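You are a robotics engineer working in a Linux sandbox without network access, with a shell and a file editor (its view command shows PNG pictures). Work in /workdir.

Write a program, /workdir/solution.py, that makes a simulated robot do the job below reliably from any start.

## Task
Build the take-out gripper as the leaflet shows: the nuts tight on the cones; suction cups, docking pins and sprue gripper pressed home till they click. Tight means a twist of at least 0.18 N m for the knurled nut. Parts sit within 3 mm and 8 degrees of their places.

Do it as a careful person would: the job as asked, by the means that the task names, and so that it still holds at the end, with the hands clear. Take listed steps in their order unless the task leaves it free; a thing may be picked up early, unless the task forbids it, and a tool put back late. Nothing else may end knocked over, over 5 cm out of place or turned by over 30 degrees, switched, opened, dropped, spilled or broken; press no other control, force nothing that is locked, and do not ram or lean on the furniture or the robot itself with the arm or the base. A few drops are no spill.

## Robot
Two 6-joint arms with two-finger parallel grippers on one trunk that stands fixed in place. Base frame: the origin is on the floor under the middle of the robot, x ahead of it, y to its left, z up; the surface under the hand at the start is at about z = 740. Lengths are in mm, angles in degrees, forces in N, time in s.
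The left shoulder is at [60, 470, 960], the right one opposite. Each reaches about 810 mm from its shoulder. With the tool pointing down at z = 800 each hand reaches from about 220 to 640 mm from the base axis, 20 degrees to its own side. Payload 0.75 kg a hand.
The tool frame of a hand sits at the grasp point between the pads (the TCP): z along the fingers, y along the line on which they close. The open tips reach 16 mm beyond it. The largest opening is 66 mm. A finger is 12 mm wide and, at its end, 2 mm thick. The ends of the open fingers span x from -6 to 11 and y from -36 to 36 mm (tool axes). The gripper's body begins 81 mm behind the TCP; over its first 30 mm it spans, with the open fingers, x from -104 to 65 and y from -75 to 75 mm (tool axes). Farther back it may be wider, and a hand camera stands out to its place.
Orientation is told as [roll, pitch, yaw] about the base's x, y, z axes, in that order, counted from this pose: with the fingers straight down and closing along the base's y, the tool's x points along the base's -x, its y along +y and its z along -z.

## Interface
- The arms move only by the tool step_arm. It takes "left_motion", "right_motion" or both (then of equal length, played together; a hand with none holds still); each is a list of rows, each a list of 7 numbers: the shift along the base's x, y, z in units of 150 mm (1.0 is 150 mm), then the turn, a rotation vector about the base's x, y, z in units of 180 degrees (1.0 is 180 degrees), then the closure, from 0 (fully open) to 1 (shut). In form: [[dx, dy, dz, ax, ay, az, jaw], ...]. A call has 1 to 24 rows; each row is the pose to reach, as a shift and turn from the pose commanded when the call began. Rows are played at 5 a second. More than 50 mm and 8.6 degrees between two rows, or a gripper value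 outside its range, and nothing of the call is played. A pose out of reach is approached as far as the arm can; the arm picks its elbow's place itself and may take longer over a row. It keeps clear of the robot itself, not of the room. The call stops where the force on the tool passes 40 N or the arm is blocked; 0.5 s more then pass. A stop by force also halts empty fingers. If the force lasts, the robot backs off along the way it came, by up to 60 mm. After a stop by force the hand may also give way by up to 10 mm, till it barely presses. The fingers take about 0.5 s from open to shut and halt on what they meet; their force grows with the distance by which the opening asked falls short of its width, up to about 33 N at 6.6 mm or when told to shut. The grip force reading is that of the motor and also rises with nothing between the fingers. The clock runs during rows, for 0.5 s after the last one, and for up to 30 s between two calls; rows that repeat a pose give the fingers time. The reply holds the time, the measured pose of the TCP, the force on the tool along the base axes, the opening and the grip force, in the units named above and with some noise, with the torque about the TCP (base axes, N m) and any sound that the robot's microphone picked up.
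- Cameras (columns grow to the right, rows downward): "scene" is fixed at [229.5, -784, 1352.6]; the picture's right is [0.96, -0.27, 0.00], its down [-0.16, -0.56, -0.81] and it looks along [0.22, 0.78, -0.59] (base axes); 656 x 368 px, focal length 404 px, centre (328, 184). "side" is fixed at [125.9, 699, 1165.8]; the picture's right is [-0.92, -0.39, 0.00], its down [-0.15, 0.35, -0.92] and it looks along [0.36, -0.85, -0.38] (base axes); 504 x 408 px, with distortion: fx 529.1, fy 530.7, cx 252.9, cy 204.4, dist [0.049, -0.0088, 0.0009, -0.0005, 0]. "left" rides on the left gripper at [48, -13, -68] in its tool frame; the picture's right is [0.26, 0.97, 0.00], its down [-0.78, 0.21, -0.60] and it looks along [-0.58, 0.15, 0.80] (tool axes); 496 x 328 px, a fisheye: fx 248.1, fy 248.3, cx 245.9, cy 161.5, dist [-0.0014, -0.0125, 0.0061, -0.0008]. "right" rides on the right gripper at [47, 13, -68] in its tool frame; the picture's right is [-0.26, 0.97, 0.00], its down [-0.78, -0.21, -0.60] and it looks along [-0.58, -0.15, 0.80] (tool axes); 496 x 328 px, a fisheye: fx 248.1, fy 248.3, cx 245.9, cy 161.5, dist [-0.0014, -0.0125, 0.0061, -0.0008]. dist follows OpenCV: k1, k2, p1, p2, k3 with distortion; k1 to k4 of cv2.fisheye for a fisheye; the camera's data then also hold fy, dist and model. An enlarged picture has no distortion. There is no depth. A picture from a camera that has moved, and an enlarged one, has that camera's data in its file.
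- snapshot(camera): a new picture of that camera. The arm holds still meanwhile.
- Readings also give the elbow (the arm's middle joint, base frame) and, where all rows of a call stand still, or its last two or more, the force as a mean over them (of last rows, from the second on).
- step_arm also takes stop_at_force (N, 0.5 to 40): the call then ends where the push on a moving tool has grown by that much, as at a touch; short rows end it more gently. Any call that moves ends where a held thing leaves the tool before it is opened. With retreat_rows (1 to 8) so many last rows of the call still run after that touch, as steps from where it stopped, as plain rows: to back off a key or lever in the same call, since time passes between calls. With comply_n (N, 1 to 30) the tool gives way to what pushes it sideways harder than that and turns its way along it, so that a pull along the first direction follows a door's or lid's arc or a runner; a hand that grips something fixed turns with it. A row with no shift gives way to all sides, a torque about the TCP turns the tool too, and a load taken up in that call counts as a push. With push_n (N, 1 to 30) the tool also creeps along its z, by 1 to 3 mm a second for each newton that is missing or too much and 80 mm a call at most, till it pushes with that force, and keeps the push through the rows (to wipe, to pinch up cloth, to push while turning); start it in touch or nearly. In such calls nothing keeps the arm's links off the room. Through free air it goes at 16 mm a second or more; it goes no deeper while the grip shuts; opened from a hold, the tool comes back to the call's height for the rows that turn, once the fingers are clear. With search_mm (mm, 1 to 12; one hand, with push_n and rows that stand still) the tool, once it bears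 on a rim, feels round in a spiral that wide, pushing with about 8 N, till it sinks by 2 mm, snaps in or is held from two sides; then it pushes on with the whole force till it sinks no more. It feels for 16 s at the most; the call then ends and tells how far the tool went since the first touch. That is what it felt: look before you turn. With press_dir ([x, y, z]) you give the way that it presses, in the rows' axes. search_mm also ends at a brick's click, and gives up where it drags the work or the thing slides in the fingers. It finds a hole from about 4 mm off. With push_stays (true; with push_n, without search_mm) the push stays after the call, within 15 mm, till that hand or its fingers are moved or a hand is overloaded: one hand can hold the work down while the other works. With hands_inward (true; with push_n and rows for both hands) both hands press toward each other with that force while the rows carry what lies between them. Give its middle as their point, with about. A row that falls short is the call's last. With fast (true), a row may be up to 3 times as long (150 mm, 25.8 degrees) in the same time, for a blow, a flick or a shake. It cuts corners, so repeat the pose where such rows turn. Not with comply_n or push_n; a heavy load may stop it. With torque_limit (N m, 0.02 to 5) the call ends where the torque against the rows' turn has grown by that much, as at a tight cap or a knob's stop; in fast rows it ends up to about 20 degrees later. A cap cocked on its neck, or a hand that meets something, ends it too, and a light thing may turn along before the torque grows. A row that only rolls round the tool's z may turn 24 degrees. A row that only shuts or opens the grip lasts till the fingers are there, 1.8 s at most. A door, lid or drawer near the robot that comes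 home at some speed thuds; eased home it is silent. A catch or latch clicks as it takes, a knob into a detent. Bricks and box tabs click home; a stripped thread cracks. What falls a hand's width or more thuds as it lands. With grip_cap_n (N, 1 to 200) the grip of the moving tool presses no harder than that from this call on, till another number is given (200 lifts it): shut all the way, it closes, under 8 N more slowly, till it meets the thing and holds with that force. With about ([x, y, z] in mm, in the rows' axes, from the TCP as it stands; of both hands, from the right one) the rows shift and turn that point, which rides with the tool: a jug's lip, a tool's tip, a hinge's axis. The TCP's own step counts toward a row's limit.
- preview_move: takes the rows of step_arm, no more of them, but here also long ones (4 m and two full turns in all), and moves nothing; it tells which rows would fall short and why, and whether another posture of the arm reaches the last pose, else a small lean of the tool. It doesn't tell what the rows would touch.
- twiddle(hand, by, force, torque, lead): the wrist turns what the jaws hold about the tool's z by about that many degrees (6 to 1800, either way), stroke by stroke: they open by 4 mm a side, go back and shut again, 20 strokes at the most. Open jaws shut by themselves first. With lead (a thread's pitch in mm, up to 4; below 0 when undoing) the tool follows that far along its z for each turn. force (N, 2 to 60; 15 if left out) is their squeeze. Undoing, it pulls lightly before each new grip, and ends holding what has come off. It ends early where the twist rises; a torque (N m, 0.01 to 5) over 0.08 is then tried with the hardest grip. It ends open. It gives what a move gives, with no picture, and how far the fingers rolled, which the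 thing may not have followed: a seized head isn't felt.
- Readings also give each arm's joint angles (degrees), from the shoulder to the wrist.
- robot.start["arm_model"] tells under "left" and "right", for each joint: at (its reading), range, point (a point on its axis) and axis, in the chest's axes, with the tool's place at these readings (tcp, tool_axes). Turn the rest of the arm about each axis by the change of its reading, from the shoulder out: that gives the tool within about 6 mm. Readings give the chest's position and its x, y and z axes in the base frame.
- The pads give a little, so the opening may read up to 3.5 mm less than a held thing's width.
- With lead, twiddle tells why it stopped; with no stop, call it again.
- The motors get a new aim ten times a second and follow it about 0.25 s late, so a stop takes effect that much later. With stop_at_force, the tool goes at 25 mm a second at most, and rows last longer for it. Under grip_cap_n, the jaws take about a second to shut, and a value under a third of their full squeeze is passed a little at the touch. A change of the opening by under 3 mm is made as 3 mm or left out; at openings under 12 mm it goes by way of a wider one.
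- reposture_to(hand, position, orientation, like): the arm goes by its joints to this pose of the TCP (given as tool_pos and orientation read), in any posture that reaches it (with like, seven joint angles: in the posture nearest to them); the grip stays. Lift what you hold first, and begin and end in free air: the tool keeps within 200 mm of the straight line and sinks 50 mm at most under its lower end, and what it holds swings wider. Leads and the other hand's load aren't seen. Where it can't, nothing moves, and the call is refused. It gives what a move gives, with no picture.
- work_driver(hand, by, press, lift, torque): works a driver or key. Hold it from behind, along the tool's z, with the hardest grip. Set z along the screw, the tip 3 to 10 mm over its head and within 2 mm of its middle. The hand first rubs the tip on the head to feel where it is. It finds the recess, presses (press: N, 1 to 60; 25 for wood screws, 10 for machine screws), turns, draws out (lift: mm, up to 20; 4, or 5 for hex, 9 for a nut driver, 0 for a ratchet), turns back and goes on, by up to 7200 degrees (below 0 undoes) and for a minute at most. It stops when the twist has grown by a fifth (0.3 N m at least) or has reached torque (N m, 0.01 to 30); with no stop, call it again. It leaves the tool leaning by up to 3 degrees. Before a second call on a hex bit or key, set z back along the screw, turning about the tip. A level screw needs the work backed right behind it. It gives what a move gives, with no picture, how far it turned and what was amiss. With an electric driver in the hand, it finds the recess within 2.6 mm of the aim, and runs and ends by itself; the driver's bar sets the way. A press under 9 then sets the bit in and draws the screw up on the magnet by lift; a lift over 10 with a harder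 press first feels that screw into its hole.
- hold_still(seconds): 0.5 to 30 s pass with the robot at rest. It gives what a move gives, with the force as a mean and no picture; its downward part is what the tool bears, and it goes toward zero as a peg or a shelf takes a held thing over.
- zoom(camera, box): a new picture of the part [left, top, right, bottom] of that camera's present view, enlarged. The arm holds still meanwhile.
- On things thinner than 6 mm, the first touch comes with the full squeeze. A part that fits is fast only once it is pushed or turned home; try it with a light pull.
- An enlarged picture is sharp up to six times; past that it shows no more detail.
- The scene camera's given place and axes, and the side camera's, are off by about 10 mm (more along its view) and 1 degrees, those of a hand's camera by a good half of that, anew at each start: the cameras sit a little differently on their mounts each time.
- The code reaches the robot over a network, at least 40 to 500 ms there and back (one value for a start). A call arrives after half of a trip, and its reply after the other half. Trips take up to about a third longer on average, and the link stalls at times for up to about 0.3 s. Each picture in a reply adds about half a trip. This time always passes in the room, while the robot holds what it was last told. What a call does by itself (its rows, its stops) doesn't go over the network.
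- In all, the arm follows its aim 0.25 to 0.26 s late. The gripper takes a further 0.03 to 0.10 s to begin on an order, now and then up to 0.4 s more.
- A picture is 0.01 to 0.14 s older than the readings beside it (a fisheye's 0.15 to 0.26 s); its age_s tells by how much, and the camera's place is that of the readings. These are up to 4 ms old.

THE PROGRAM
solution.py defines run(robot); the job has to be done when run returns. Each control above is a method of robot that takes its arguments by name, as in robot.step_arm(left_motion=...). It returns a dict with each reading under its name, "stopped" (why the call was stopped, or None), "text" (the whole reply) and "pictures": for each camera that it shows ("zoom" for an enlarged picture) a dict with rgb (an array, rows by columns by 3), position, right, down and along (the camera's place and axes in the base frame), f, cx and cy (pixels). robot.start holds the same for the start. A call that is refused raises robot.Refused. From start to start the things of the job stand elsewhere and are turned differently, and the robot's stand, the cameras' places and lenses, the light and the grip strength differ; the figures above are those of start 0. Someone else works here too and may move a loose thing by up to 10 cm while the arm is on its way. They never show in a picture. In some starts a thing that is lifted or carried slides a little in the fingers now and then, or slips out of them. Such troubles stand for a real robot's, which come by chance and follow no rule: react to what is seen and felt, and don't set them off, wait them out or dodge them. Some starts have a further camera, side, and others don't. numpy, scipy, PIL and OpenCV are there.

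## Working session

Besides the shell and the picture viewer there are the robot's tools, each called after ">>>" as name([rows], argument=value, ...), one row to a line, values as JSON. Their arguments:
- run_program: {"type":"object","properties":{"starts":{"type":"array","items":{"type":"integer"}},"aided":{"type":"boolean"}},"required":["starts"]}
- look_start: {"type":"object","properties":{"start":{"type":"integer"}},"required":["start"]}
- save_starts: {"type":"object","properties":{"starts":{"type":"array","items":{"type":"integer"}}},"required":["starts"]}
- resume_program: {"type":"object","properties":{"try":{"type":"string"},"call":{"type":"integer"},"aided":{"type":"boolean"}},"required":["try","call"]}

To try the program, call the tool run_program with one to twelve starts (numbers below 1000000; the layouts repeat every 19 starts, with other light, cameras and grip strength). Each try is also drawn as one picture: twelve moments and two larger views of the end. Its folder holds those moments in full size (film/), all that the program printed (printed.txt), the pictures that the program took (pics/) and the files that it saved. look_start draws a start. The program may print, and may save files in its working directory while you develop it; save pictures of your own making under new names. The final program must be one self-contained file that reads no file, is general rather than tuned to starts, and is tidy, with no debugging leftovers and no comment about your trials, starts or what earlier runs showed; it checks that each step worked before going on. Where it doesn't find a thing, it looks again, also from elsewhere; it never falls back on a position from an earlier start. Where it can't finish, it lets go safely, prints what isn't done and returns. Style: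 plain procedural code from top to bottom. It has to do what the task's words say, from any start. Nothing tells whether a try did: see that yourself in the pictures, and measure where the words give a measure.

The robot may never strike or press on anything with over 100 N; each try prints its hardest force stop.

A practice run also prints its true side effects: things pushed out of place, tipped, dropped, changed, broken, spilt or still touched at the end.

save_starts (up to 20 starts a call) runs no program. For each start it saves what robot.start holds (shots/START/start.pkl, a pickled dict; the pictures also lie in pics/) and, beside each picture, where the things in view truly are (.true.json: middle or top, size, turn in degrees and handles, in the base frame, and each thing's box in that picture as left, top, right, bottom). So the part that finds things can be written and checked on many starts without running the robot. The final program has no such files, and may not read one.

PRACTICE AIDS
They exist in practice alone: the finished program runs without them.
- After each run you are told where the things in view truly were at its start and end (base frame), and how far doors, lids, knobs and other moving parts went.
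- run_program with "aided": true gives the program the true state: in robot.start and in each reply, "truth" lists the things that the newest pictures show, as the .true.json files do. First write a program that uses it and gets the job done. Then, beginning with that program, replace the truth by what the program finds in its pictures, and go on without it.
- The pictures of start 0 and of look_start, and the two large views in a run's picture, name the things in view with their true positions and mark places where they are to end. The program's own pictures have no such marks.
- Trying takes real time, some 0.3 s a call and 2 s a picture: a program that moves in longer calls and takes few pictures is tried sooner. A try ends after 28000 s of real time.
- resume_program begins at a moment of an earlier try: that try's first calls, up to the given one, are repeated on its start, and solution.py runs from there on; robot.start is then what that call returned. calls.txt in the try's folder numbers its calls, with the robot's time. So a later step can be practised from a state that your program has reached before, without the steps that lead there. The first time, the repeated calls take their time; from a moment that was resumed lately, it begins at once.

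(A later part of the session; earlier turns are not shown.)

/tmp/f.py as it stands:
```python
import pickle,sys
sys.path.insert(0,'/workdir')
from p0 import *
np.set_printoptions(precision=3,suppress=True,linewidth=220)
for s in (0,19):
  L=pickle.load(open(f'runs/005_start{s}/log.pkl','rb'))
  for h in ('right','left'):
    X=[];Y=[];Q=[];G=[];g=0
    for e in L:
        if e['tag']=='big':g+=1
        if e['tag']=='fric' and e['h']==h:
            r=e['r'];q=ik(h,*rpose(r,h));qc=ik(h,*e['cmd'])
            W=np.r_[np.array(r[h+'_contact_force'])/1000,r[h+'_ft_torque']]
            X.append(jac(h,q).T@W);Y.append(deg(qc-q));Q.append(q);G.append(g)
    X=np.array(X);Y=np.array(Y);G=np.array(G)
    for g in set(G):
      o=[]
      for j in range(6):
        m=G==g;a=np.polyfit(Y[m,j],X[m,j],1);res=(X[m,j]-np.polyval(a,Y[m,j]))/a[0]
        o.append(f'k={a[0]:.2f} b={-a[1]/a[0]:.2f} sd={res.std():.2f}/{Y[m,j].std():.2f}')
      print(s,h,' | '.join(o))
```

View /workdir/v/a.png

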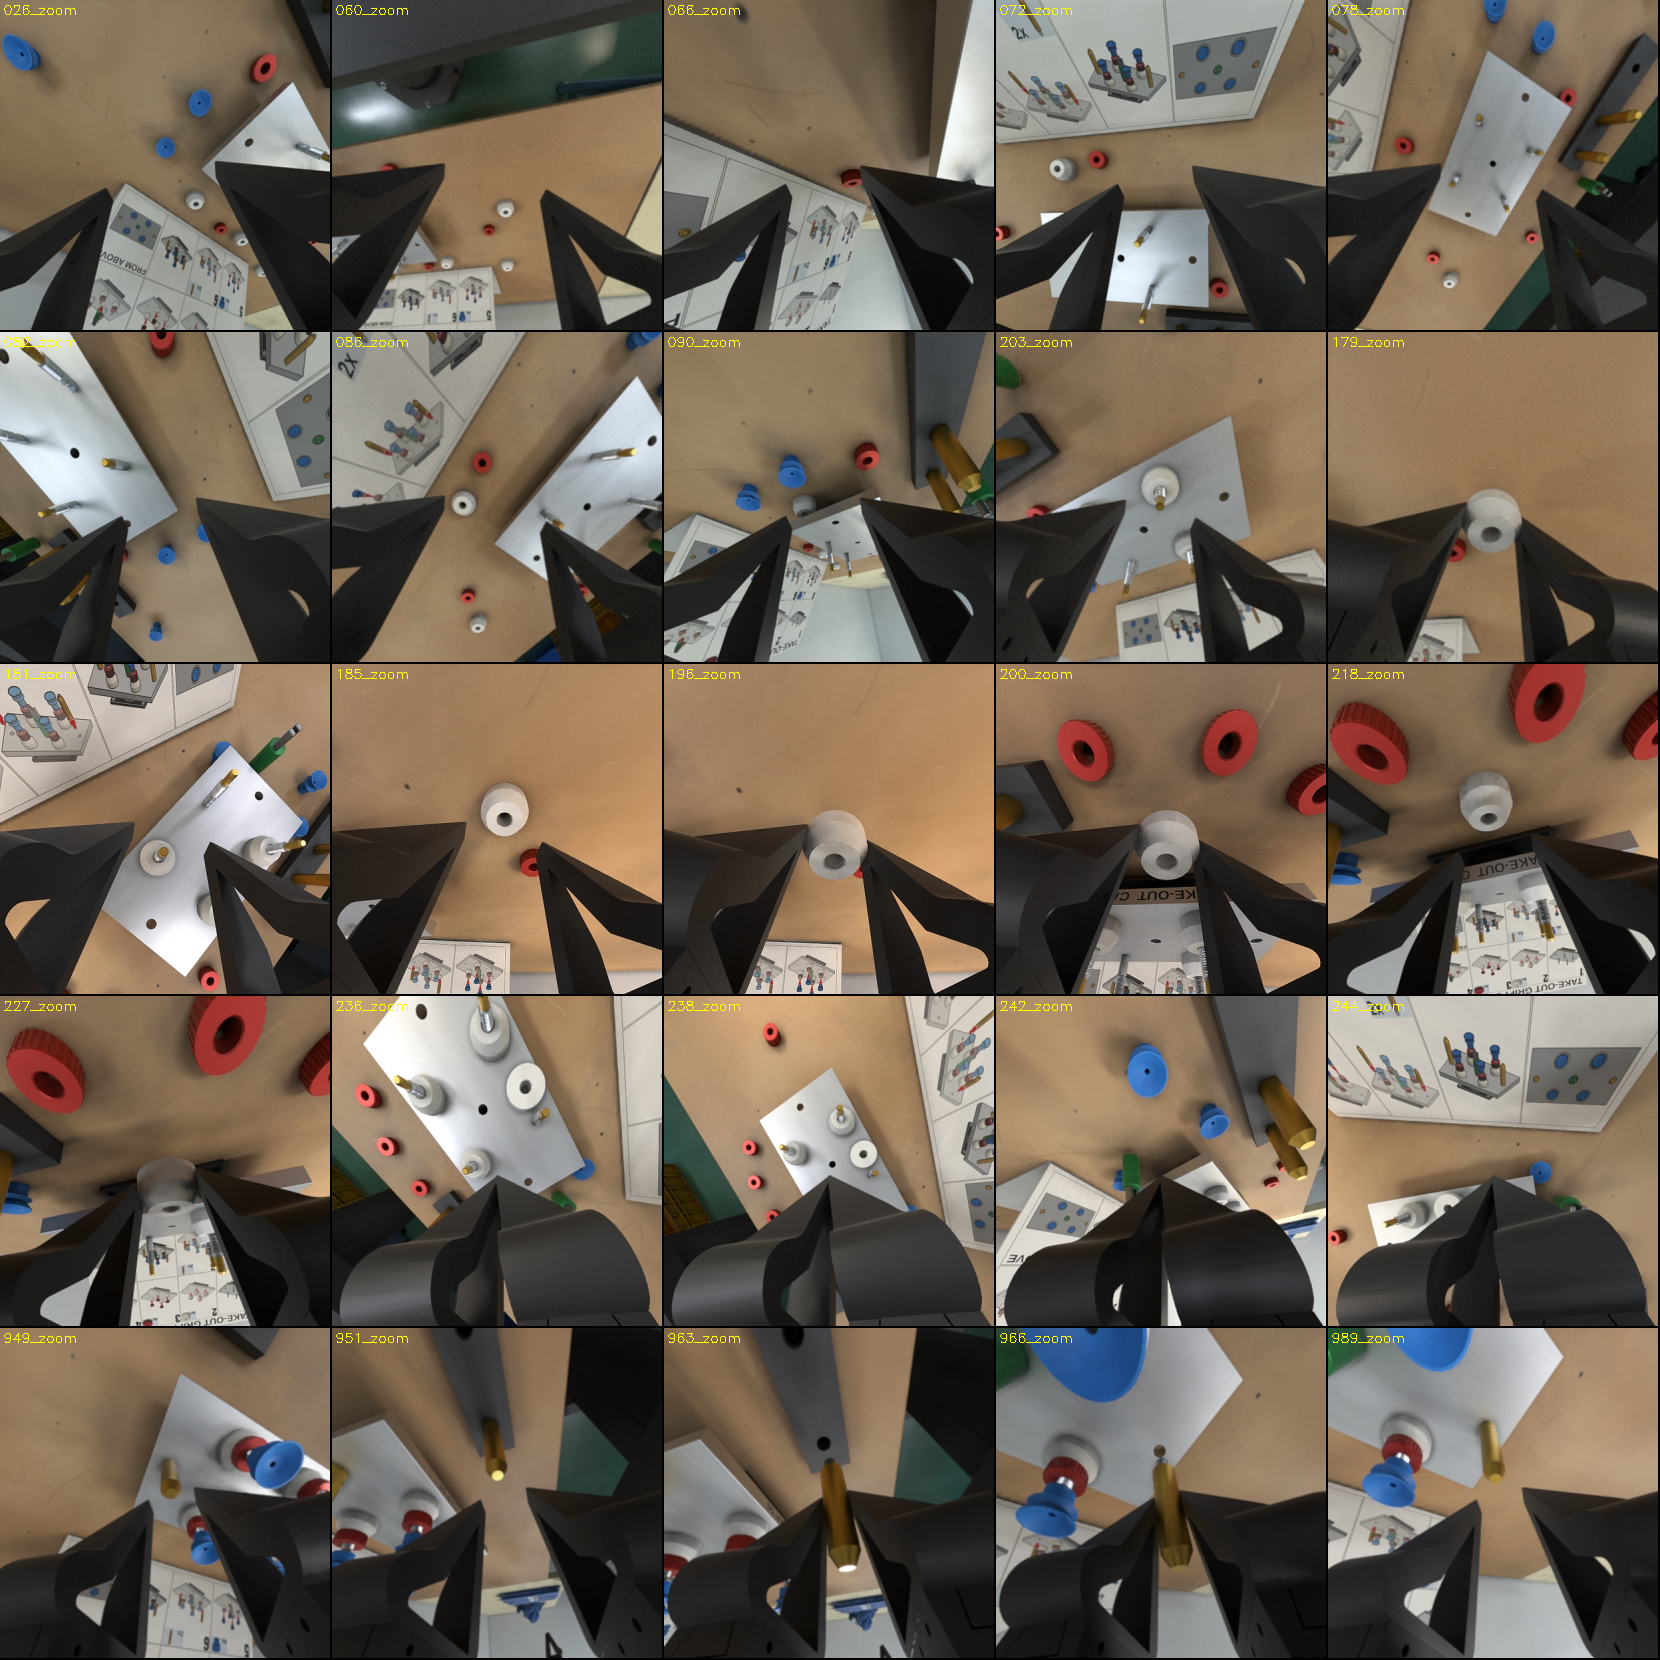

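```bash
cd /workdir && sed -n 1,133p src/b.py; sed -n 1,62p src/b2.py; sed -n 189,228p src/b.py
```

```text
# ---------------------------------------------------------------- pictures

WIDE = (70.0, 0.0, 420.0, 250.0)

# The base plate, measured from the middle of its top face.
TABLE_Z, PLATE_Z = 740.0, 790.0
PLATE_HALF = np.array([67.5, 120.0])
STUDS = [np.array([x, y, 0.0]) for x in (42.0, -42.0) for y in (43.5, -43.5)]
STUD_HEIGHT, TIP_FOOT, TIP_RADIUS = 56.25, 42.0, 3.45
HOLES, HOLE_RADIUS = [np.array([0.0, y, 0.0]) for y in (-100.0, 0.0, 100.0)], 5.25
PLATE_SPREAD = np.array([100.0, 100.0, 2.0, rad(4)])
ENOUGH_EDGES = (50, 75, 150, 500), (42, 60, 60, 200)      # of so many edge points in view, so many must fit


def picture_axes(picture):
    U, _, V = np.linalg.svd(np.column_stack([picture["right"], picture["down"], picture["along"]]))
    return U @ V


def ramp(x, low, high):
    return np.clip((x - low) / (high - low), 0, 1).astype(np.float32)


def table_colour(rgb):
    x = rgb[::4, ::4].reshape(-1, 3) + 1.0
    u, v = np.log(x[:, 0] / x[:, 1]), np.log(x[:, 1] / x[:, 2])
    brown = (u > 0.12) & (u < 0.55) & (v > 0.12) & (v < 0.55) & (x[:, 0] > 50)
    return np.median(x[brown], 0) if brown.sum() > 150 else np.array([160.0, 120.0, 88.0])


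def make_view(hand, picture):
    """A picture with its camera's pose and, for each material, how much every pixel looks like it."""
    arm = W.arm[hand]
    R = picture_axes(picture) @ arm.mount_R.T
    q = inverse(hand, picture["position"] - R @ arm.mount_p, R)
    rgb = picture["rgb"].astype(np.float32)
    table = table_colour(rgb)
    soft = cv2.GaussianBlur(rgb, (0, 0), 0.8) + 6
    u = np.log(soft[..., 0] / soft[..., 1]) - np.log(table[0] / table[1])
    v = np.log(soft[..., 1] / soft[..., 2]) - np.log(table[1] / table[2])
    light = soft.mean(2) / table.mean()
    looks = {"plate": ramp(u + v, 0, -0.55) * ramp(light, 0.35, 0.75) * ramp(u + v, -1.15, -0.9),
             "gold": ramp(v, -0.15, 0.45) * ramp(u, 0.35, 0.15) * ramp(u, -0.4, -0.25),
             "white": ramp(u + v, -0.05, -0.4) * ramp(light, 0.4, 0.75) * ramp(u + v, -1.0, -0.75),
             "red": ramp(u, 0.1, 0.6) * ramp(v, 0.35, 0.15),
             "blue": ramp(u, -0.3, -0.75) * ramp(v, -0.35, -0.6),
             "green": ramp(u, -0.3, -0.75) * ramp(v, -0.25, -0.05),
             "table": ramp(np.hypot(u, v), 0.3, 0.18),
             "any": np.full(u.shape, 0.6, np.float32)}
    black = (light < 0.45) & (np.abs(u + 0.22) < 0.25) & (np.abs(v + 0.25) < 0.25)
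    fingers = cv2.morphologyEx(black.astype(np.uint8), cv2.MORPH_OPEN, np.ones((13, 13)))
    p, R = true_camera(hand, q)
    return SimpleNamespace(hand=hand, q=q, p=p, R=R, f=picture["f"], rgb=rgb, looks=looks, light=light, hidden=None,
                           centre=np.array([picture["cx"], picture["cy"]]) - 0.5, picture=picture,
                           free=cv2.dilate(fingers, np.ones((7, 7))) == 0)


def look(hand):
    return make_view(hand, call("zoom", camera=hand, box=list(WIDE))["pictures"]["zoom"])


def project(view, X):
    d = (X - view.p) @ view.R
    return d[..., :2] / np.maximum(d[..., 2:], 1.0) * view.f + view.centre, d[..., 2]


def in_picture(view, uv, depth, border=3):
    height, width = view.light.shape
    return (depth > 20) & (uv > border).all(-1) & (uv < [width - 1 - border, height - 1 - border]).all(-1)


def sample(image, uv):
    uv = uv.astype(np.float32)
    return cv2.remap(image, uv[..., 0], uv[..., 1], cv2.INTER_LINEAR, borderMode=cv2.BORDER_REPLICATE)


def step_down(F):
    return (F[:, 2:-14] + F[:, 4:-12] + F[:, 6:-10] - F[:, 10:-6] - F[:, 12:-4] - F[:, 14:-2]) / 3


def find_edges(view, uv, normal, material, reach, fringe):
    """How far along its normal the edge of the material lies from each point, and how clear it is.

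    A shiny part mirrors its surroundings in a fringe of so many pixels; there any sharp edge counts.
    """
    t = np.arange(-reach - 4 - fringe, reach + 4.01, 0.5)
    points = uv[:, None] + normal[:, None] * t[None, :, None]
    F = np.zeros(points.shape[:2], np.float32)
    for name in set(material):
        F[material == name] = sample(view.looks[name], points[material == name])
    drop, t = step_down(F), t[8:-8]
    if fringe:
        colour = np.log(sample(view.rgb, points) + 12)
        sharp = np.linalg.norm(colour[:, 5:-11] + colour[:, 7:-9] - colour[:, 9:-7] - colour[:, 11:-5], axis=2)
        behind = np.max([np.roll(F, k, 1) for k in range(2 * fringe + 1)], 0)[:, 6:-10]
        drop = 0.4 * np.maximum(drop, 0) + 0.6 * np.tanh(sharp / 0.5) * behind * (1 - 0.6 * F[:, 14:-2])
        drop, t = drop[:, 2 * fringe:], t[2 * fringe:]
    best = np.argmax(drop * (1 - 0.4 * (t / reach) ** 2), 1)
    near = np.arange(-3, 3.01, 0.5)
    C = sample(view.rgb, uv[:, None] + normal[:, None] * (t[best][:, None] + near)[..., None])
    contrast = unit(C[:, :3].mean(1) - C[:, -3:].mean(1))
    weight = np.maximum(-np.einsum("ntc,nc->nt", np.diff(C, axis=1), contrast), 0) ** 2 + 1e-6
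    return t[best] + (weight * (near[1:] - 0.25)).sum(1) / weight.sum(1), drop[np.arange(len(uv)), best]


def measure_edges(view, X, tangent, outward, material, reach, fringe=0):
    """Compare the edges of a model with the picture; the Jacobian is that of a shift of each point."""
    uv, depth = project(view, X)
    seen = in_picture(view, uv, depth)
    seen[seen] = view.free[uv[seen, 1].astype(int), uv[seen, 0].astype(int)]
    if seen.sum() < 8:
        return None
    X, uv, depth = X[seen], uv[seen], depth[seen]
    normal = unit(project(view, X + 0.1 * tangent[seen])[0] - uv)[:, ::-1] * [1, -1]
    normal *= np.sign(((project(view, X + 0.1 * outward[seen])[0] - uv) * normal).sum(1))[:, None]
    offset, strength = find_edges(view, uv, normal, material[seen], reach, fringe)
    J = np.column_stack([normal, -((uv - view.centre) * normal).sum(1) / view.f]) * (view.f / depth)[:, None]
    return SimpleNamespace(X=X, offset=offset, strength=strength, J=J @ view.R.T)


def robust_step(edges, J, reach, prior, so_far):
    """One step of a fit to edges, of which some may be false."""
    step, spread = np.zeros(J.shape[1]), max(0.6, reach / 4)
    for k in range(8):
        miss = (edges.offset - J @ step) / (spread * (3 if k < 2 else 1))
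        weight = ramp(edges.strength, 0.08, 0.28) / (1 + miss ** 2) ** 2 / spread ** 2
        edges.information = J.T @ (J * weight[:, None])
        step = np.linalg.solve(edges.information + prior, J.T @ (weight * edges.offset) - prior @ so_far)
    edges.good = (np.abs(edges.offset - J @ step) < 1.2) & (edges.strength > 0.15)
    return step


# ---------------------------------------------------------------- the parts in pictures

# Outlines as (height, radius) from the foot up.
SHAPES = {"cone": [(0, 17.95), (12, 17.95), (22, 13.05)],
          "nut": [(0, 13), (14, 13)],
          "cup": [(0, 8.9), (13, 8.9), (13.01, 12.9), (17.5, 7.4), (26, 14.2)],
          "sprue": [(12, 10.92), (58, 10.92)],
          "pin": [(13, 7.96), (73, 7.96), (83, 3.96)]}
MATERIAL = {"cone": "white", "nut": "red", "cup": "blue", "sprue": "green", "pin": "gold"}
MARK_HEIGHT = {"cup": 18.7, "sprue": 75.0}
INNER_RIMS = {"cone": (5.45, 13.0)}
TABLE_AROUND = {"cone": 0.7, "nut": 0.7, "cup": 0.55, "sprue": 0.5, "pin": 0.0}
JAW_CENTRES, JAW_HALF = np.array([[0, 5.5, 69.0], [0, -5.5, 69.0]]), np.array([3.8, 2.2, 11.0])
REST_TILTS = {"cone": (90, 116, 180), "nut": (90,), "cup": (73, 84, 180), "sprue": (90,), "pin": (90,)}
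RODS = ("sprue", "pin")
LEVEL = np.eye(3)
FIXED = 1e-4
RACK_FLOOR = 745.0
TABLE_FRONT = 205.0       # from the middle of the plate to the table's edge


def middle_of(kind):
    return np.array([0, 0, (SHAPES[kind][0][0] + SHAPES[kind][-1][0]) / 2])


def middle_point(part):
    return part.foot + part.R @ middle_of(part.kind)


def has_fallen(part):
    return part.R[2, 2] < 0.9


def foot_over_floor(kind, R):
    """How high the foot of a part with these axes is over its lowest point."""
    return max(0.0, *(radius * np.hypot(R[0, 2], R[1, 2]) - z * R[2, 2] for z, radius in SHAPES[kind]))


def floor_of(part):
    return part.foot[2] - foot_over_floor(part.kind, part.R)


def rest_axes(tilts):
    return [about_z(heading) @ about_y(rad(tilt))
            for tilt in tilts for heading in rad(range(0, 360, 30 if tilt % 180 else 360))]


def part_outline(kind, eye, foot, R):
    shape = SHAPES[kind]
    pieces = [frustum_outline(eye, foot, R, *a, *b, 48) for a, b in zip(shape, shape[1:]) if b[0] - a[0] > 0.1]
    X, tangent, outward = [np.vstack(x) for x in zip(*pieces)]
    beside = (X + 0.4 * outward - foot) @ R
    ray = beside[:, None] + unit((X - eye) @ R)[:, None] * np.arange(-40, 40.1, 0.7)[None, :, None]
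    radius = np.interp(ray[..., 2], *zip(*shape), left=0, right=0)
    clear = (np.hypot(ray[..., 0], ray[..., 1]) >= radius).all(1)
    pieces = [(X[clear], tangent[clear], outward[clear], [MATERIAL[kind]] * clear.sum())]
    top = foot + shape[-1][0] * R[:, 2]
    if norm(eye - top) < 130 and unit(eye - top) @ R[:, 2] > 0.3:
        pieces += [(*circle(top, radius, 24, R), ["any"] * 24) for radius in INNER_RIMS.get(kind, ())]
    return [np.concatenate(x) for x in zip(*pieces)]


def fit_camera(view, reaches, shift, swing):
    """The view with its camera moved so that the plate falls on its picture."""
    fitted, x = SimpleNamespace(**vars(view)), np.zeros(6)
    prior = np.diag([shift ** -2] * 3 + [swing ** -2] * 3)
    for reach in reaches:
        edges = measure_edges(fitted, *plate_edges(fitted.p), reach)
        if edges is None:
            return None
        x += robust_step(edges, -np.column_stack([edges.J, np.cross(edges.X - fitted.p, edges.J)]), reach, prior, x)
        fitted.p, fitted.R = view.p + x[:3], turn(x[3:]) @ view.R
    fitted.edges = edges
    return fitted


def search_plate(view, span):
    """Look for the plate's shape in a top view of the picture, then fit the camera to it."""
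    def grid(half_x, half_y):
        return np.meshgrid(np.arange(-half_x, half_x + 1, 2.5), np.arange(-half_y, half_y + 1, 2.5), indexing="ij")

    gx, gy = grid(100 + span, 150 + span)
    uv, depth = project(view, W.plate[:3] + np.stack([gx, gy, 0 * gx], -1))
    top = sample((view.looks["plate"] * 2 - 1) * view.free, uv) * in_picture(view, uv, depth)
    tx, ty = grid(100, 150)
    guesses = []
    for yaw in rad([-8, -4, 0, 4, 8]):
        for scale in (0.9, 1.0, 1.1):
            local = np.stack([tx, ty, 0 * tx], -1) @ about_z(yaw + W.plate[3]) / scale
            outside = (np.abs(local[..., :2]) - PLATE_HALF).max(-1)
            shape = np.select([outside < -18, outside < 0, outside < 18], [0.3, 1.0, -1.0]) / scale ** 2
            score = cv2.matchTemplate(top.astype(np.float32), shape.astype(np.float32), cv2.TM_CCORR)
            i, j = np.unravel_index(score.argmax(), score.shape)
            guesses.append((score[i, j], i * 2.5 - span, j * 2.5 - span, yaw, scale))
    fits = []
    for _, dx, dy, yaw, scale in sorted(guesses, reverse=True)[:4]:
        guess = SimpleNamespace(**vars(view))
        guess.p = W.plate[:3] + about_z(-yaw) @ (view.p - W.plate[:3] - [dx, dy, 0]) / scale
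        guess.R = about_z(-yaw) @ view.R
        fits.append(fit_camera(guess, (20, 14, 9, 6, 4, 3, 2), 30.0, rad(6)))
    return max(filter(None, fits), key=lambda fit: fit.edges.good.sum(), default=None)
```

```bash
cd /workdir && wc -l src/*.py solution.py && cat src/d.py
```

```text
   421 src/a.py
   271 src/b.py
   366 src/b2.py
   186 src/c.py
   448 src/d.py
    78 src/dev.py
   621 src/e.py
   140 src/f.py
    20 src/x1.py
    35 src/x2.py
    34 src/x3.py
    13 src/x4.py
    21 src/x5.py
    15 src/x6.py
    53 src/x7.py
    31 src/x8.py
    84 src/xlib.py
  2398 solution.py
  5235 total


# ---------------------------------------------------------------- planning

# For each kind: the opening that passes over it, the heights at which it is gripped, the height over
# the plate at which its foot meets the stud or the hole, and the height at which it is let go.
OPENING = {"cone": 45.0, "nut": 36.0, "cup": 38.0, "sprue": 34.0, "pin": 28.0}
GRIP_HEIGHTS = {"cone": (0,), "nut": (0,), "cup": (15, 22), "sprue": (33, 50), "pin": (48, 62)}
SIDE_GRIP_HEIGHTS = {"cone": (8, 11), "nut": (8, 11), "cup": (17,), "sprue": (35, 47), "pin": (45, 60)}
ENTRY = {"cone": STUD_HEIGHT, "nut": STUD_HEIGHT, "cup": STUD_HEIGHT, "sprue": 0.0, "pin": 0.0}
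HOME = {"cone": 0.0, "nut": 22.0, "cup": 46.0, "sprue": -12.0, "pin": -13.0}
THREAD_START, THREAD_PITCH = 31.0, 1.5
TIGHT_TWIST = 0.18
TILTS = rad([0, 8, -8, 15, -15, 21, -21, 27, -27, 33, -33, 39, -39, 45, -45])
SPINS = np.array([about_z(angle) for angle in rad(np.arange(0, 360, 10))])
HOOK_HEIGHT = {"cone": 19.5, "nut": 11.5, "cup": 24.5}
PADS = FINGERTIP - 5 * UP
ROOMY, TIGHT, BARELY, SCRAPING = 12.0, 4.0, 0.0, -2.5
NEVER = -1000.0


def make_grip(kind, tilt, height, aside=0.0, cost=0.0):
    """How a part sits in the hand: its foot and its axes in the tool frame."""
    R = attitude(0, tilt)
    height = max(height, 2.5 + abs(5.5 * np.sign(tilt) - aside) * abs(np.sin(tilt)) + 5 * np.cos(tilt))
    pads = FINGERTIP + (aside, 0, -10 if height > 30 else -5)
    end_on = 15 * max(-tilt - rad(12), 0) * (height > 30)       # the camera would look along the rod
    cost += 4 * abs(tilt) + 0.2 * (tilt < 0) + end_on
    return SimpleNamespace(kind=kind, foot=pads - height * R[2], R=R.T, cost=cost)


def rolled(grip, angle):
    """The grip with the fingers closing along a sloping line, which a soft part allows."""
    slope = turn(angle * np.cross([0, 1, 0], grip.R[:, 2]))
    return SimpleNamespace(kind=grip.kind, foot=PADS + slope @ (grip.foot - PADS), R=slope @ grip.R,
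                           cost=grip.cost + 25 * abs(angle))


def seated(kind, foot, R):
    """The grip that the pads make of a pose: the part midway between them and, unless it is soft, square to them."""
    along = (PADS - foot) @ R[:, 2]
    middle = (foot + along * R[:, 2]) * (1, 0, 1)
    if kind != "cup":
        R = turn(np.cross(R[:, 2], R[:, 2] * (1, 0, 1))) @ R
    return SimpleNamespace(kind=kind, foot=middle - along * R[:, 2], R=R)


def list_grips(kind):
    grips = [make_grip(kind, tilt, height, aside, 2.5 * k + abs(aside))
             for k, height in enumerate(GRIP_HEIGHTS[kind]) for tilt in TILTS for aside in (0, -2.5, 2.5)]
    angles = rad([0, 9, -9, 16, -16] if kind == "cup" else [0])
    return sorted((rolled(grip, angle) for grip in grips for angle in angles), key=lambda grip: grip.cost)


def list_side_grips(kind):
    """Grips for a part that has fallen."""
    return [SimpleNamespace(kind=kind, foot=FINGERTIP - depth * UP - height * R[2], R=R.T, cost=cost)
            for cost, depth in ((0.0, 7.0), (1.5, 3.5)) for height in SIDE_GRIP_HEIGHTS[kind]
            for R in (attitude(0, tilt) for tilt in rad(np.r_[-150:-29:6, 30:151:6]))]


GRIPS = {kind: list_grips(kind) for kind in GRIP_HEIGHTS}
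SIDE_GRIPS = {kind: list_side_grips(kind) for kind in GRIP_HEIGHTS}


def tool_pose(grip, foot, R):
    """The pose of the tool that has its part at this foot with these axes."""
    axes = R @ grip.R.T
    return foot - axes @ grip.foot, axes


def make_place(kind, point, R=LEVEL, final=False, keyed=False):
    """A pose for a part, measured from the plate; where it is keyed, the turn about the part's axis matters."""
    return SimpleNamespace(kind=kind, point=np.array(point), R=R, final=final, keyed=keyed, on_table=point[2] < -20)


def list_places():
    points = {"cone": STUDS, "nut": STUDS, "sprue": HOLES[1:2], "cup": STUDS, "pin": HOLES[::2]}
    return [make_place(kind, point + HOME[kind] * UP, final=True, keyed=kind == "sprue")
            for kind in points for point in points[kind]]


def open_places(kind):
    return [place for place in W.places if place.kind == kind and not any(part.place is place for part in W.parts)]


def place_pose(place):
    return on_plate(place.point), about_z(W.plate[3]) @ place.R


def stack_under(foot):
    return [part for part in W.parts if norm((part.foot - foot)[:2]) < 8]


def strain(hand, p, R):
    """A little for each awkward thing in a posture."""
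    q = np.abs(np.degrees(joints_for(hand, p, R))).T
    return (0.05 * np.maximum(0, stretch(hand, p, R) - 565) + 0.08 * np.maximum(0, np.abs(q[4] - 66) - 38)
            + 0.002 * q[5] + 0.03 * np.maximum(0, q[5] - 145) + 0.004 * q[3])


def balked(p, R):
    """For each pose, how many like it were found blocked."""
    count = np.zeros(len(p))
    for spot, pose in W.balks:
        alike = (np.abs(R[:, :, 1] @ pose[:, 1]) > np.cos(rad(22))) & (R[:, :, 2] @ pose[:, 2] > np.cos(rad(14)))
        count += alike & (np.linalg.norm(p - spot, axis=1) < 20)
    return count


def rate_spins(hand, grip, foot, R, lift, sunk):
    """For each spin of a grip about the part's axis: how well the hand can be there (0 is best), and its room.

    The fingertips may reach below the part's lowest point by as much as sunk gives.
    An arm at full stretch counts as short of room, and so does a pose like one that was found blocked.
    """
    p, axes = tool_pose(grip, foot, R @ SPINS)
    able = reachable(hand, p + lift * UP, axes, UTMOST_REACH) & ((np.abs(axes[:, 2, 1]) < 0.1) | (R[2, 2] > 0.9))
    scores, room = np.full((2, len(SPINS)), NEVER)
    if able.any():
        points = placed(hand_points(OPENING[grip.kind]), p, axes)
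        able &= reachable(hand, p, axes, UTMOST_REACH)
        able &= points[:, :FINGER_ENDS, 2].min(1) > foot[2] - foot_over_floor(grip.kind, R) - sunk
    if able.any():
        room[able] = np.minimum(clearance(points[able], stack_under(foot), FINGER_ENDS), ROOMY)
        room -= 5 * balked(p, axes) * able
        scores = -(ROOMY - room) ** 2 / ROOMY - strain(hand, p, axes)
        at_ease = reachable(hand, p + lift * UP, axes) & reachable(hand, p, axes)
        room = np.where(at_ease, room, np.minimum(room, TIGHT - 1))
    return scores, room


def with_room(rating, least):
    return np.where(rating[1] >= least, rating[0], NEVER)


def rate_taking(hand, grip, part):
    return rate_spins(hand, grip, part.foot, part.R, 40.0, -1.0)


def rate_putting(hand, grip, place):
    lift = 20.0 if place.on_table else ENTRY[place.kind] - place.point[2] + 8
    return rate_spins(hand, grip, *place_pose(place), lift, 5.0 if place.on_table else 20.0)


def plan_transfer(part, place, least, memo):
    """The best way to carry a part to a place, or just to take it up, in one grip; None if there is none."""
    def rated(rate, hand, grip, thing):
        key = hand, id(grip), id(thing)
        if key not in memo:
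            memo[key] = thing, rate(hand, grip, thing)
        return with_room(memo[key][1], least)

    best = None
    for grip in (SIDE_GRIPS if has_fallen(part) else GRIPS)[part.kind]:
        if best and best.score > -grip.cost - 0.5:
            break
        for hand in HANDS:
            taking = rated(rate_taking, hand, grip, part)
            if taking.max() == NEVER:
                continue
            putting = rated(rate_putting, hand, grip, place) if place else np.zeros(len(SPINS))
            if place and place.keyed:
                putting = np.maximum(putting, np.roll(putting, len(SPINS) // 2))
            else:
                putting = putting.max()
            scores = taking + putting - grip.cost
            if scores.max() > (best.score if best else NEVER / 2):
                p, R = tool_pose(grip, part.foot, part.R @ SPINS[scores.argmax()])
                best = SimpleNamespace(score=scores.max(), manner="carry", part=part, place=place, hand=hand, p=p, R=R)
    return best


def moved(part, foot, R):
    return SimpleNamespace(**dict(vars(part), foot=foot, R=R))


def by_reach(spots):
    return sorted(spots, key=lambda spot: max(norm(place_pose(spot)[0] - shoulder) for shoulder in SHOULDER.values()))


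def table_places(part, tilts=(0,)):
    """Free places on the table, those in easy reach of both arms first."""
    spots = [make_place(part.kind, (x, y, TABLE_Z - PLATE_Z + foot_over_floor(part.kind, R)), R)
             for x in np.arange(-150, 60, 20.0) for y in np.arange(-300, 301, 20.0) for R in rest_axes(tilts)]
    shapes = np.array([part_points(part.kind, *place_pose(spot)) for spot in spots])
    room = clearance(shapes, [part], shapes.shape[1])
    return by_reach(spot for spot, gap, shape in zip(spots, room, shapes) if gap > 24 and shape[:, 0].min() > 245)


def standing_places(part, keyed=False):
    """Where a part can be stood on its way: a rod in a free hole of the plate, the others on the table."""
    if part.kind not in RODS:
        return table_places(part)[:24]
    holes = [hole for hole in HOLES if all(other is part for other in stack_under(on_plate(hole)))]
    return by_reach(make_place(part.kind, hole - 6 * UP, about_z(angle), keyed=keyed)
                    for hole in holes for angle in rad([0, 45, 90, 135] if keyed else [0]))


def best_plan(plans):
    return max(filter(None, plans), key=lambda plan: plan.score, default=None)


def plan_relay(part, spots, goals, least, memo):
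    """A move to one of the spots from which the part can go on to one of the goals."""
    plans, others = [], [other for other in W.parts if other is not part]
    for spot in spots:
        first = plan_transfer(part, spot, least, memo)
        if first:
            parts, W.parts, there = W.parts, others, moved(part, *place_pose(spot))
            second = best_plan([plan_transfer(there, goal, TIGHT, memo) for goal in goals])
            W.parts = parts
            if second:
                first.score += second.score
                plans.append(first)
        if len(plans) >= (12 if part.kind in RODS or has_fallen(part) else 4):
            break
    return best_plan(plans)


def plan_righting(part):
    """A move that stands a fallen part up or else lays it down so that the next move can; None if there is none."""
    stands, memo = standing_places(part), {}
    for least in (TIGHT, BARELY, SCRAPING):
        if plan_transfer(part, None, least, memo):
            plan = best_plan(plan_transfer(part, spot, least, memo) for spot in stands)
            if not plan:
                plan = plan_relay(part, table_places(part, REST_TILTS[part.kind][:1])[:120], stands[:3], least, memo)
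            if plan:
                return plan
    return None


def hook_attitudes():
    """Tool axes at which one corner of the shut fingers is lowest, and that corner."""
    R = np.array([attitude(heading, lean) @ about_z(spin) for heading in rad(np.arange(0, 360, 10))
                  for lean in rad(np.arange(20, 61, 4)) for spin in rad(np.arange(0, 360, 10))])
    R = R[(np.abs(R[:, 2, 0]) > 0.25) & (np.abs(R[:, 2, 1]) < 0.65)]
    x, y, _ = R[:, 2].T
    return R, FINGERTIP - np.column_stack([5.5 * np.sign(x), 2 * np.clip(y / 0.4, -1, 1), 0 * x])


def has_mouth(part):
    return part.kind in ("cone", "nut") and not has_fallen(part)


def rolling_risk(part, pull):
    """By how much a lying part comes too near to things if it answers a pull by rolling."""
    if abs(part.R[2, 2]) > 0.9:
        return 0.0
    across, shape = unit(np.cross(UP, part.R[:, 2])), part_points(part.kind, part.foot, part.R)
    now, then = clearance(np.array([shape, shape + across * (across @ pull)]), [part], len(shape))
    return max(min(now, 20.0) - then, 0.0)


def hook_lines(part, ahead):
    """The level directions in which fingers that point ahead reach over a part: along it where it must not roll."""
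    axis = unit(part.R[:, 2] * (1, 1, 0))
    for across in (np.cross(UP, axis), np.cross(axis, UP)):
        if rolling_risk(part, 25 * across) > 5:
            risky = (ahead @ across < 0) & (np.abs(ahead @ axis) > 0.4)
            ahead[risky] = np.outer(np.sign(ahead[risky] @ axis), axis)
    return ahead


def hook_points(part, ahead):
    """Where fingers get a hold on a part: in its mouth, on its flat top or behind its back."""
    if not has_fallen(part):
        return part.foot + HOOK_HEIGHT[part.kind] * UP - 10 * ahead * (not has_mouth(part))
    rims = np.vstack([circle(part.foot + z * part.R[:, 2], radius, 36, part.R)[0] for z, radius in SHAPES[part.kind]])
    return rims[(rims @ (UP + 0.4 * ahead).T).argmax(0)] + 6 * ahead - 5 * UP


def best_hooks(part, askew=0.0):
    """The best poses in which a hand has hooked a part with a corner of its shut fingers."""
    R, corner = hook_attitudes()
    line = hook_lines(part, unit(R[:, :, 2] * (1, 1, 0)) @ about_z(askew))
    p = hook_points(part, line) - np.einsum("nij,nj->ni", R, corner)
    fingers, hooks = hand_points(0), []
    flanks = np.vstack([finger_points(range(20, 80, 2)) * (1, sign, 1) for sign in (1, -1)])
    for hand in HANDS:
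        able = np.flatnonzero(reachable(hand, p + 12 * UP, R, UTMOST_REACH) & reachable(hand, p, R, UTMOST_REACH))
        able = able[plate_distance(placed(fingers[:2 * len(FINGER):7], p[able], R[able])).min(-1) > -4]
        for some in np.array_split(able, len(able) // 300 + 1) if len(able) else ():
            room = clearance(placed(fingers, p[some], R[some]), [part], FINGER_ENDS, 8.0)
            room = np.minimum(room, plate_distance(placed(flanks, p[some], R[some])).min(-1))
            scores = np.minimum(room, ROOMY) + 2 * np.minimum(room - TIGHT, 0)
            scores -= 3 * np.abs(R[some, 2, 1]) + strain(hand, p[some], R[some]) / 2
            scores -= 0 if has_mouth(part) else 8 * (1 + R[some, 2, 2])
            hooks += [SimpleNamespace(score=score, manner="hook", part=part, hand=hand, p=p[k], R=R[k],
                                      corner=corner[k], line=line[k]) for score, k in zip(scores, some)]
    return sorted(hooks, key=lambda hook: -hook.score)[:150]


def can_draw(hook, shift):
    in_line = has_mouth(hook.part) or unit(shift) @ hook.line < -np.cos(rad(30))
    return in_line and reachable(hook.hand, hook.p + shift + 12 * UP, hook.R, UTMOST_REACH)


def can_slide(part):
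    return floor_of(part) < TABLE_Z + 2 and (part.kind not in RODS or has_fallen(part))


def is_covered(part):
    """Whether the plate's rim is in the way of lifting a part."""
    return can_slide(part) and plate_distance(part_points(part.kind, part.foot, part.R)).min() < 1.5


def plan_slide(part):
    """How to draw a part over the table, out of a tight corner, with a fingertip; None if there is no way.

    A part with no mouth may topple or roll aside, so it is drawn only a short way at a time.
    """
    if not can_slide(part):
        return None
    angles = rad([0] if has_mouth(part) or has_fallen(part) else [0, 35, -35])
    hooks = sorted((hook for angle in angles for hook in best_hooks(part, angle)), key=lambda hook: -hook.score)
    fingers, shape, best = hand_points(0), part_points(part.kind, part.foot, part.R), None
    stand_in = "cone" if part.kind == "cone" else "nut"       # needs as much room as a part that lies
    parts, W.parts = W.parts, [other for other in W.parts if other is not part]
    for direction in (about_z(angle)[:, 0] for angle in rad(np.arange(0, 360, 15))):
        for length in (30, 45, 60, 80, 100, 125):
            stages = np.linspace(0, length, length // 10 + 1)[:, None, None]
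            room = clearance(shape + stages * direction, (), len(shape))
            near_edge = part.foot[0] + length * direction[0] < min(part.foot[0], W.plate[0] - 170) - 1
            shift = direction * (length if has_mouth(part) else 55)
            able = [hook for hook in hooks if can_draw(hook, shift)][:12]
            if room.min() < min(room[0], 8) - 1 or near_edge or not able:
                break
            there = np.r_[(middle_point(part) + length * direction)[:2], TABLE_Z]
            taking = plan_transfer(SimpleNamespace(kind=stand_in, foot=there, R=LEVEL), None, 8.0, {})
            if taking:
                for hook in able:
                    way = np.linspace(hook.p, hook.p + shift, int(norm(shift) / 10) + 1)
                    room = clearance(placed(fingers, way, hook.R), (), FINGER_ENDS, 8.0)
                    narrowing = min(room[0], ROOMY) - min(room.min(), ROOMY)
                    risk = 0 if has_mouth(part) else 3 * norm(direction + hook.line) + rolling_risk(part, shift) / 2
                    score = hook.score - narrowing - risk - 0.015 * length + taking.score / 5
                    if best is None or score > best.score:
                        best = SimpleNamespace(**dict(vars(hook), score=score, room=room.min(), shift=shift))
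                break
    W.parts = parts
    return best if best and best.room > 2 * SCRAPING else None


def rate_fetches(part, p, R, shift, opening):
    """The room for coming down beside a part, reaching in to these poses and drawing it back by shift."""
    fingers, shape = hand_points(opening), part_points(part.kind, part.foot, part.R)
    rooms = [clearance(placed(fingers, p + shift, R), [part], FINGER_ENDS, 6.0)]
    for share in np.linspace(1, 0, 7):
        rooms.append(clearance(placed(fingers, p + share * shift + UP, R), [part], FINGER_ENDS, 6.0, hollow=True))
        rooms.append(clearance(shape + max(share, 0.3) * shift[:, None], [part], len(shape), hollow=True))
    return np.minimum(np.min(rooms, 0), ROOMY) - 3 * balked(p, R)


def plan_fetch(part):
    """How to pinch a part from the side, also under the plate's rim, and draw it out; None if there is no way."""
    if not can_slide(part):
        return None
    axes = np.array([attitude(heading, lean, flip) for heading in rad(np.arange(0, 360, 8))
                     for lean in rad([27, 35, 42, 48, 54]) for flip in (0, 1)])
    rod, plans = part.kind in RODS, []
    axes = axes[np.abs(axes[:, :, 1] @ part.R[:, 2]) < 0.25] if rod else axes
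    ahead = unit(axes[:, :, 2] * (1, 1, 0))
    for length, spare, short in ((60, 12, 0), (45, 0, 0), (60, 4, 4)):
        opening, end = OPENING[part.kind] + spare, middle_point(part) - length * ahead
        gain = np.minimum(plate_distance(end), 45)
        poses = np.r_[middle_point(part)[:2], TABLE_Z + 10] - axes @ PADS - (short + 25 * rod) * ahead
        for hand in HANDS:
            able = (gain > 20) & (end[:, 0] > W.plate[0] - 175) & reachable(hand, poses, axes, UTMOST_REACH)
            able &= reachable(hand, poses - length * ahead, axes)
            if able.any():
                p, R, shift = poses[able], axes[able], -length * ahead[able]
                room = rate_fetches(part, p, R, shift, opening)
                scores = np.where(room > SCRAPING, room + gain[able] / 10 - strain(hand, p, R) - short / 2, NEVER)
                k = scores.argmax()
                plans.append(SimpleNamespace(score=scores[k] + spare / 8, manner="pinch", part=part, hand=hand,
                                             p=p[k] + shift[k], R=R[k], shift=shift[k], opening=opening, room=room[k]))
    return best_plan(plan for plan in plans if plan.score > NEVER / 2)


def outlook(part):
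    """How well a part could be taken if it were left till the others of its kind are mounted."""
    mounted = [SimpleNamespace(kind=part.kind, foot=place_pose(place)[0], R=LEVEL) for place in open_places(part.kind)]
    others = [other for other in W.parts if other is part or other.kind != part.kind or not is_loose(other)]
    parts, W.parts = W.parts, others + mounted
    plan = plan_transfer(part, None, TIGHT, {})
    W.parts = parts
    return plan.score if plan else -35.0


def pair_up(kind):
    """Pairs of a loose part and its place, such that all get there with the least trouble.

    A part that is hemmed in goes first, since each mounted part leaves less room.
    """
    parts, places, memo = loose_parts(kind), open_places(kind), {}
    plans = [[not has_fallen(part) and plan_transfer(part, place, TIGHT, memo) for place in places] for part in parts]
    scores = np.array([[plan.score if plan else -25 for plan in row] for row in plans])
    delays = [2 * outlook(part) + 4 * part.setbacks for part in parts]
    pairs = sorted(zip(*linear_sum_assignment(scores, maximize=True)), key=lambda pair: delays[pair[0]] - scores[pair])
    return [(parts[i], places[j]) for i, j in pairs]


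def plan_standing(part, place):
    """A move of a standing part: straight to its place, to a resting place, or a slide; None if there is none."""
    memo, spots = {}, standing_places(part, place.keyed)

    def carry(least):
        return plan_transfer(part, place, least, memo) or plan_relay(part, spots, [place], least, memo)

    free = plan_transfer(part, None, TIGHT, memo)
    drag = None if free else plan_slide(part)
    steady = drag and has_mouth(part)
    plan = (carry(TIGHT) if free else steady and drag.room > TIGHT and drag) or carry(2.0) or (steady and drag)
    return plan or carry(BARELY) or plan_fetch(part) or carry(SCRAPING) or drag


def plan_move(pairs):
    """The next move for the first pair of a part and its place for which there is one, and that pair."""
    for part, place in pairs:
        plan = is_covered(part) and (plan_fetch(part) or plan_slide(part))
        if has_fallen(part):
            plan = plan or plan_righting(part) or plan_fetch(part) or plan_slide(part)
        else:
            plan = plan or plan_standing(part, place)
        if plan:
            return plan, (part, place)
    raise Trouble(f"no way was found to bring a {pairs[0][0].kind} to its place")


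def plan_strokes(foot):
    """The hand, the grip and the longest sweep of spins with which a nut can be turned."""
    plans, count = [], len(SPINS)
    for tilt in TILTS:
        grip = make_grip("nut", tilt, 0, 0.0 if tilt else -1.5)
        for hand in HANDS:
            free = with_room(rate_spins(hand, grip, foot, LEVEL, 12.0, 0.0), 7.0) > -4.5
            q = joints_for(hand, *tool_pose(grip, foot, SPINS))
            joined = free & np.roll(free, 1) & (np.abs(q - np.roll(q, 1, 0)).max(1) < rad(25))
            for first in range(count):
                steps = np.argmin(np.r_[joined[(first - np.arange(30)) % count], False])
                plans.append((steps - 10 * abs(tilt) - 3 * (tilt != 0) - 0.1 * (tilt < 0), steps, hand, grip, first))
    plans = [plan for plan in plans if plan[1] >= 2]
    if not plans:
        raise Trouble("no way was found to turn a nut")
    _, steps, hand, grip, first = max(plans, key=lambda plan: plan[0])
    return hand, grip, first * 2 * np.pi / count, steps * 2 * np.pi / count
```

```bash
cd /workdir && cat src/f.py
```

```text
# ---------------------------------------------------------------- the job

STEPS = {"cone": "cone(s) to set on the studs", "nut": "nut(s) to tighten", "sprue": "sprue gripper to press home",
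         "cup": "suction cup(s) to press home", "pin": "docking pin(s) to press home"}
LAST_RESORT = 7       # after so many failures a held part goes back to where it was taken up


def advance(kind):
    """Make one move toward having the parts of a kind mounted."""
    if missing(kind) > 0 and not (W.vain_searches and loose_parts(kind)):
        search([kind])
    if not loose_parts(kind):
        raise Trouble(f"no loose {kind} was found")
    plan, (part, place) = plan_move(pair_up(kind))
    part.setbacks += 1
    for _ in range(3):
        log('plan', kind, part.foot, part.R[:, 2], place.point, plan.hand, 'score %.1f' % plan.score, plan.manner, 'z', plan.R[:, 2], (plan.place.point, plan.place.R[:, 2]) if plan.manner == 'carry' else (plan.shift, round(plan.room, 1)))  #D
        hand, hover = plan.hand, hover_pose(plan)
        use(hand)
        change_opening(hand, OPENING[kind])
        inspect(hand, part, hover)
        plan = plan_move([(part, place)])[0]
        if plan.hand == hand and norm(hover_pose(plan)[0] - hover[0]) < 40:
            break
    use(plan.hand)
    if plan.manner == "hook":
        slide(plan)
    elif plan.manner == "pinch":
        fetch(plan)
    else:
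        take(plan)
        put(plan.hand, plan.place)
    part.setbacks = max(part.setbacks - 1, 0)


def put_away(hand):
    """Find a place for a part that is still in the hand: the more often it has failed, the plainer the place."""
    arm, part = W.arm[hand], W.arm[hand].held
    arm.failures += 1 if grips_it(hand, part.kind) else 3
    places = open_places(part.kind) * (arm.failures < 2) + standing_places(part) * (arm.failures < 3)
    places += table_places(part)[::5] + table_places(part, REST_TILTS[part.kind])[::7]
    for place in places * (arm.failures < LAST_RESORT):
        if rate_placing(hand, place, TIGHT).max() > NEVER:
            return put(hand, place)
    put_back(hand)


def recover():
    """After trouble: draw back, and find a place for what is in a hand or write it off."""
    for hand in HANDS:
        arm = W.arm[hand]
        if arm.held:
            set_opening(hand, 0)
            place, arm.at_place = arm.at_place, None
            if place and (arm.gap < 6 or foot_height(hand) < ENTRY[place.kind] - 4.5):
                let_go(hand, place)
            elif arm.gap < 6:
                log('LOST', arm.held.kind, arm.held.foot, arm.gap)  #D
                forget(arm.held)
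                arm.held = None
        elif arm.gap > FULL_OPENING * (1 - arm.jaw) + 3:
            set_opening(hand, arm.gap + 10)
        if true_pose(hand)[0][2] < 900:
            rise(hand, 40)
        take_over(hand)
        if arm.held:
            put_away(hand)


def persist(work, done, patience):
    """Repeat a piece of work till it is done, putting up with so many setbacks."""
    setback, before = False, None
    for _ in range(70):
        try:
            if setback:
                recover()
            setback = False
            if done():
                return
            before = W.reply
            work()
        except Trouble:
            log('TROUBLE', sys.exc_info()[1])  #D
            patience, setback = patience - (5 if W.reply is before else 1), True
            if patience < 0 or W.vain_searches >= 4:
                raise
    raise Trouble("the work made no headway")


def slack_parts(kind):
    return [part for part in W.parts if part.kind == kind and part.place and not part.tight]


def work_on(kind):
    if not slack_parts(kind):
        advance(kind)
    elif kind == "nut":
        tighten(slack_parts(kind)[0])
    else:
        press_on_top(slack_parts(kind)[0])


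def undone(kind):
    return len(open_places(kind)) + len(slack_parts(kind))


def withdraw(hand):
    """Leave whatever the hand holds on the table, and go clear of the work."""
    arm = W.arm[hand]
    arm.failures = LAST_RESORT - 3
    try:
        persist(lambda: put_away(hand) if arm.held else park(hand), lambda: parked(hand) and not arm.held, 15)
    except Trouble as trouble:
        print(f"The {hand} hand could not be withdrawn: {trouble}.")


def run(robot):
    robot = Spy(robot)  #D
    if 'BLOB' in globals(): restore(robot, BLOB); W.balks = []; W.hooked = []  #D
    else: begin(robot); keep_cams(robot)  #D
    begin(robot)  #F
    try:
        persist(survey, lambda: W.parts, 2)
        checkpoint('survey')  #D
        for kind in STEPS:
            if ONLY and kind not in ONLY: continue  #D
            W.vain_searches = 0
            persist(lambda: work_on(kind), lambda: not undone(kind), 12)
            checkpoint(kind)  #D
    except Trouble as trouble:
        print(f"Stopped: {trouble}.")
    except Exception: log(format_exc()); print('CRASH', format_exc()[-300:])  #D
    dump()  #D
    W.vain_searches = 0
    for hand in sorted(HANDS, key=lambda hand: not W.arm[hand].held):
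        withdraw(hand)
    left = [f"{undone(kind)} {name}" for kind, name in STEPS.items() if undone(kind)]
    print("Not done: " + ", ".join(left) + "." if left else "The take-out gripper is built.")
```

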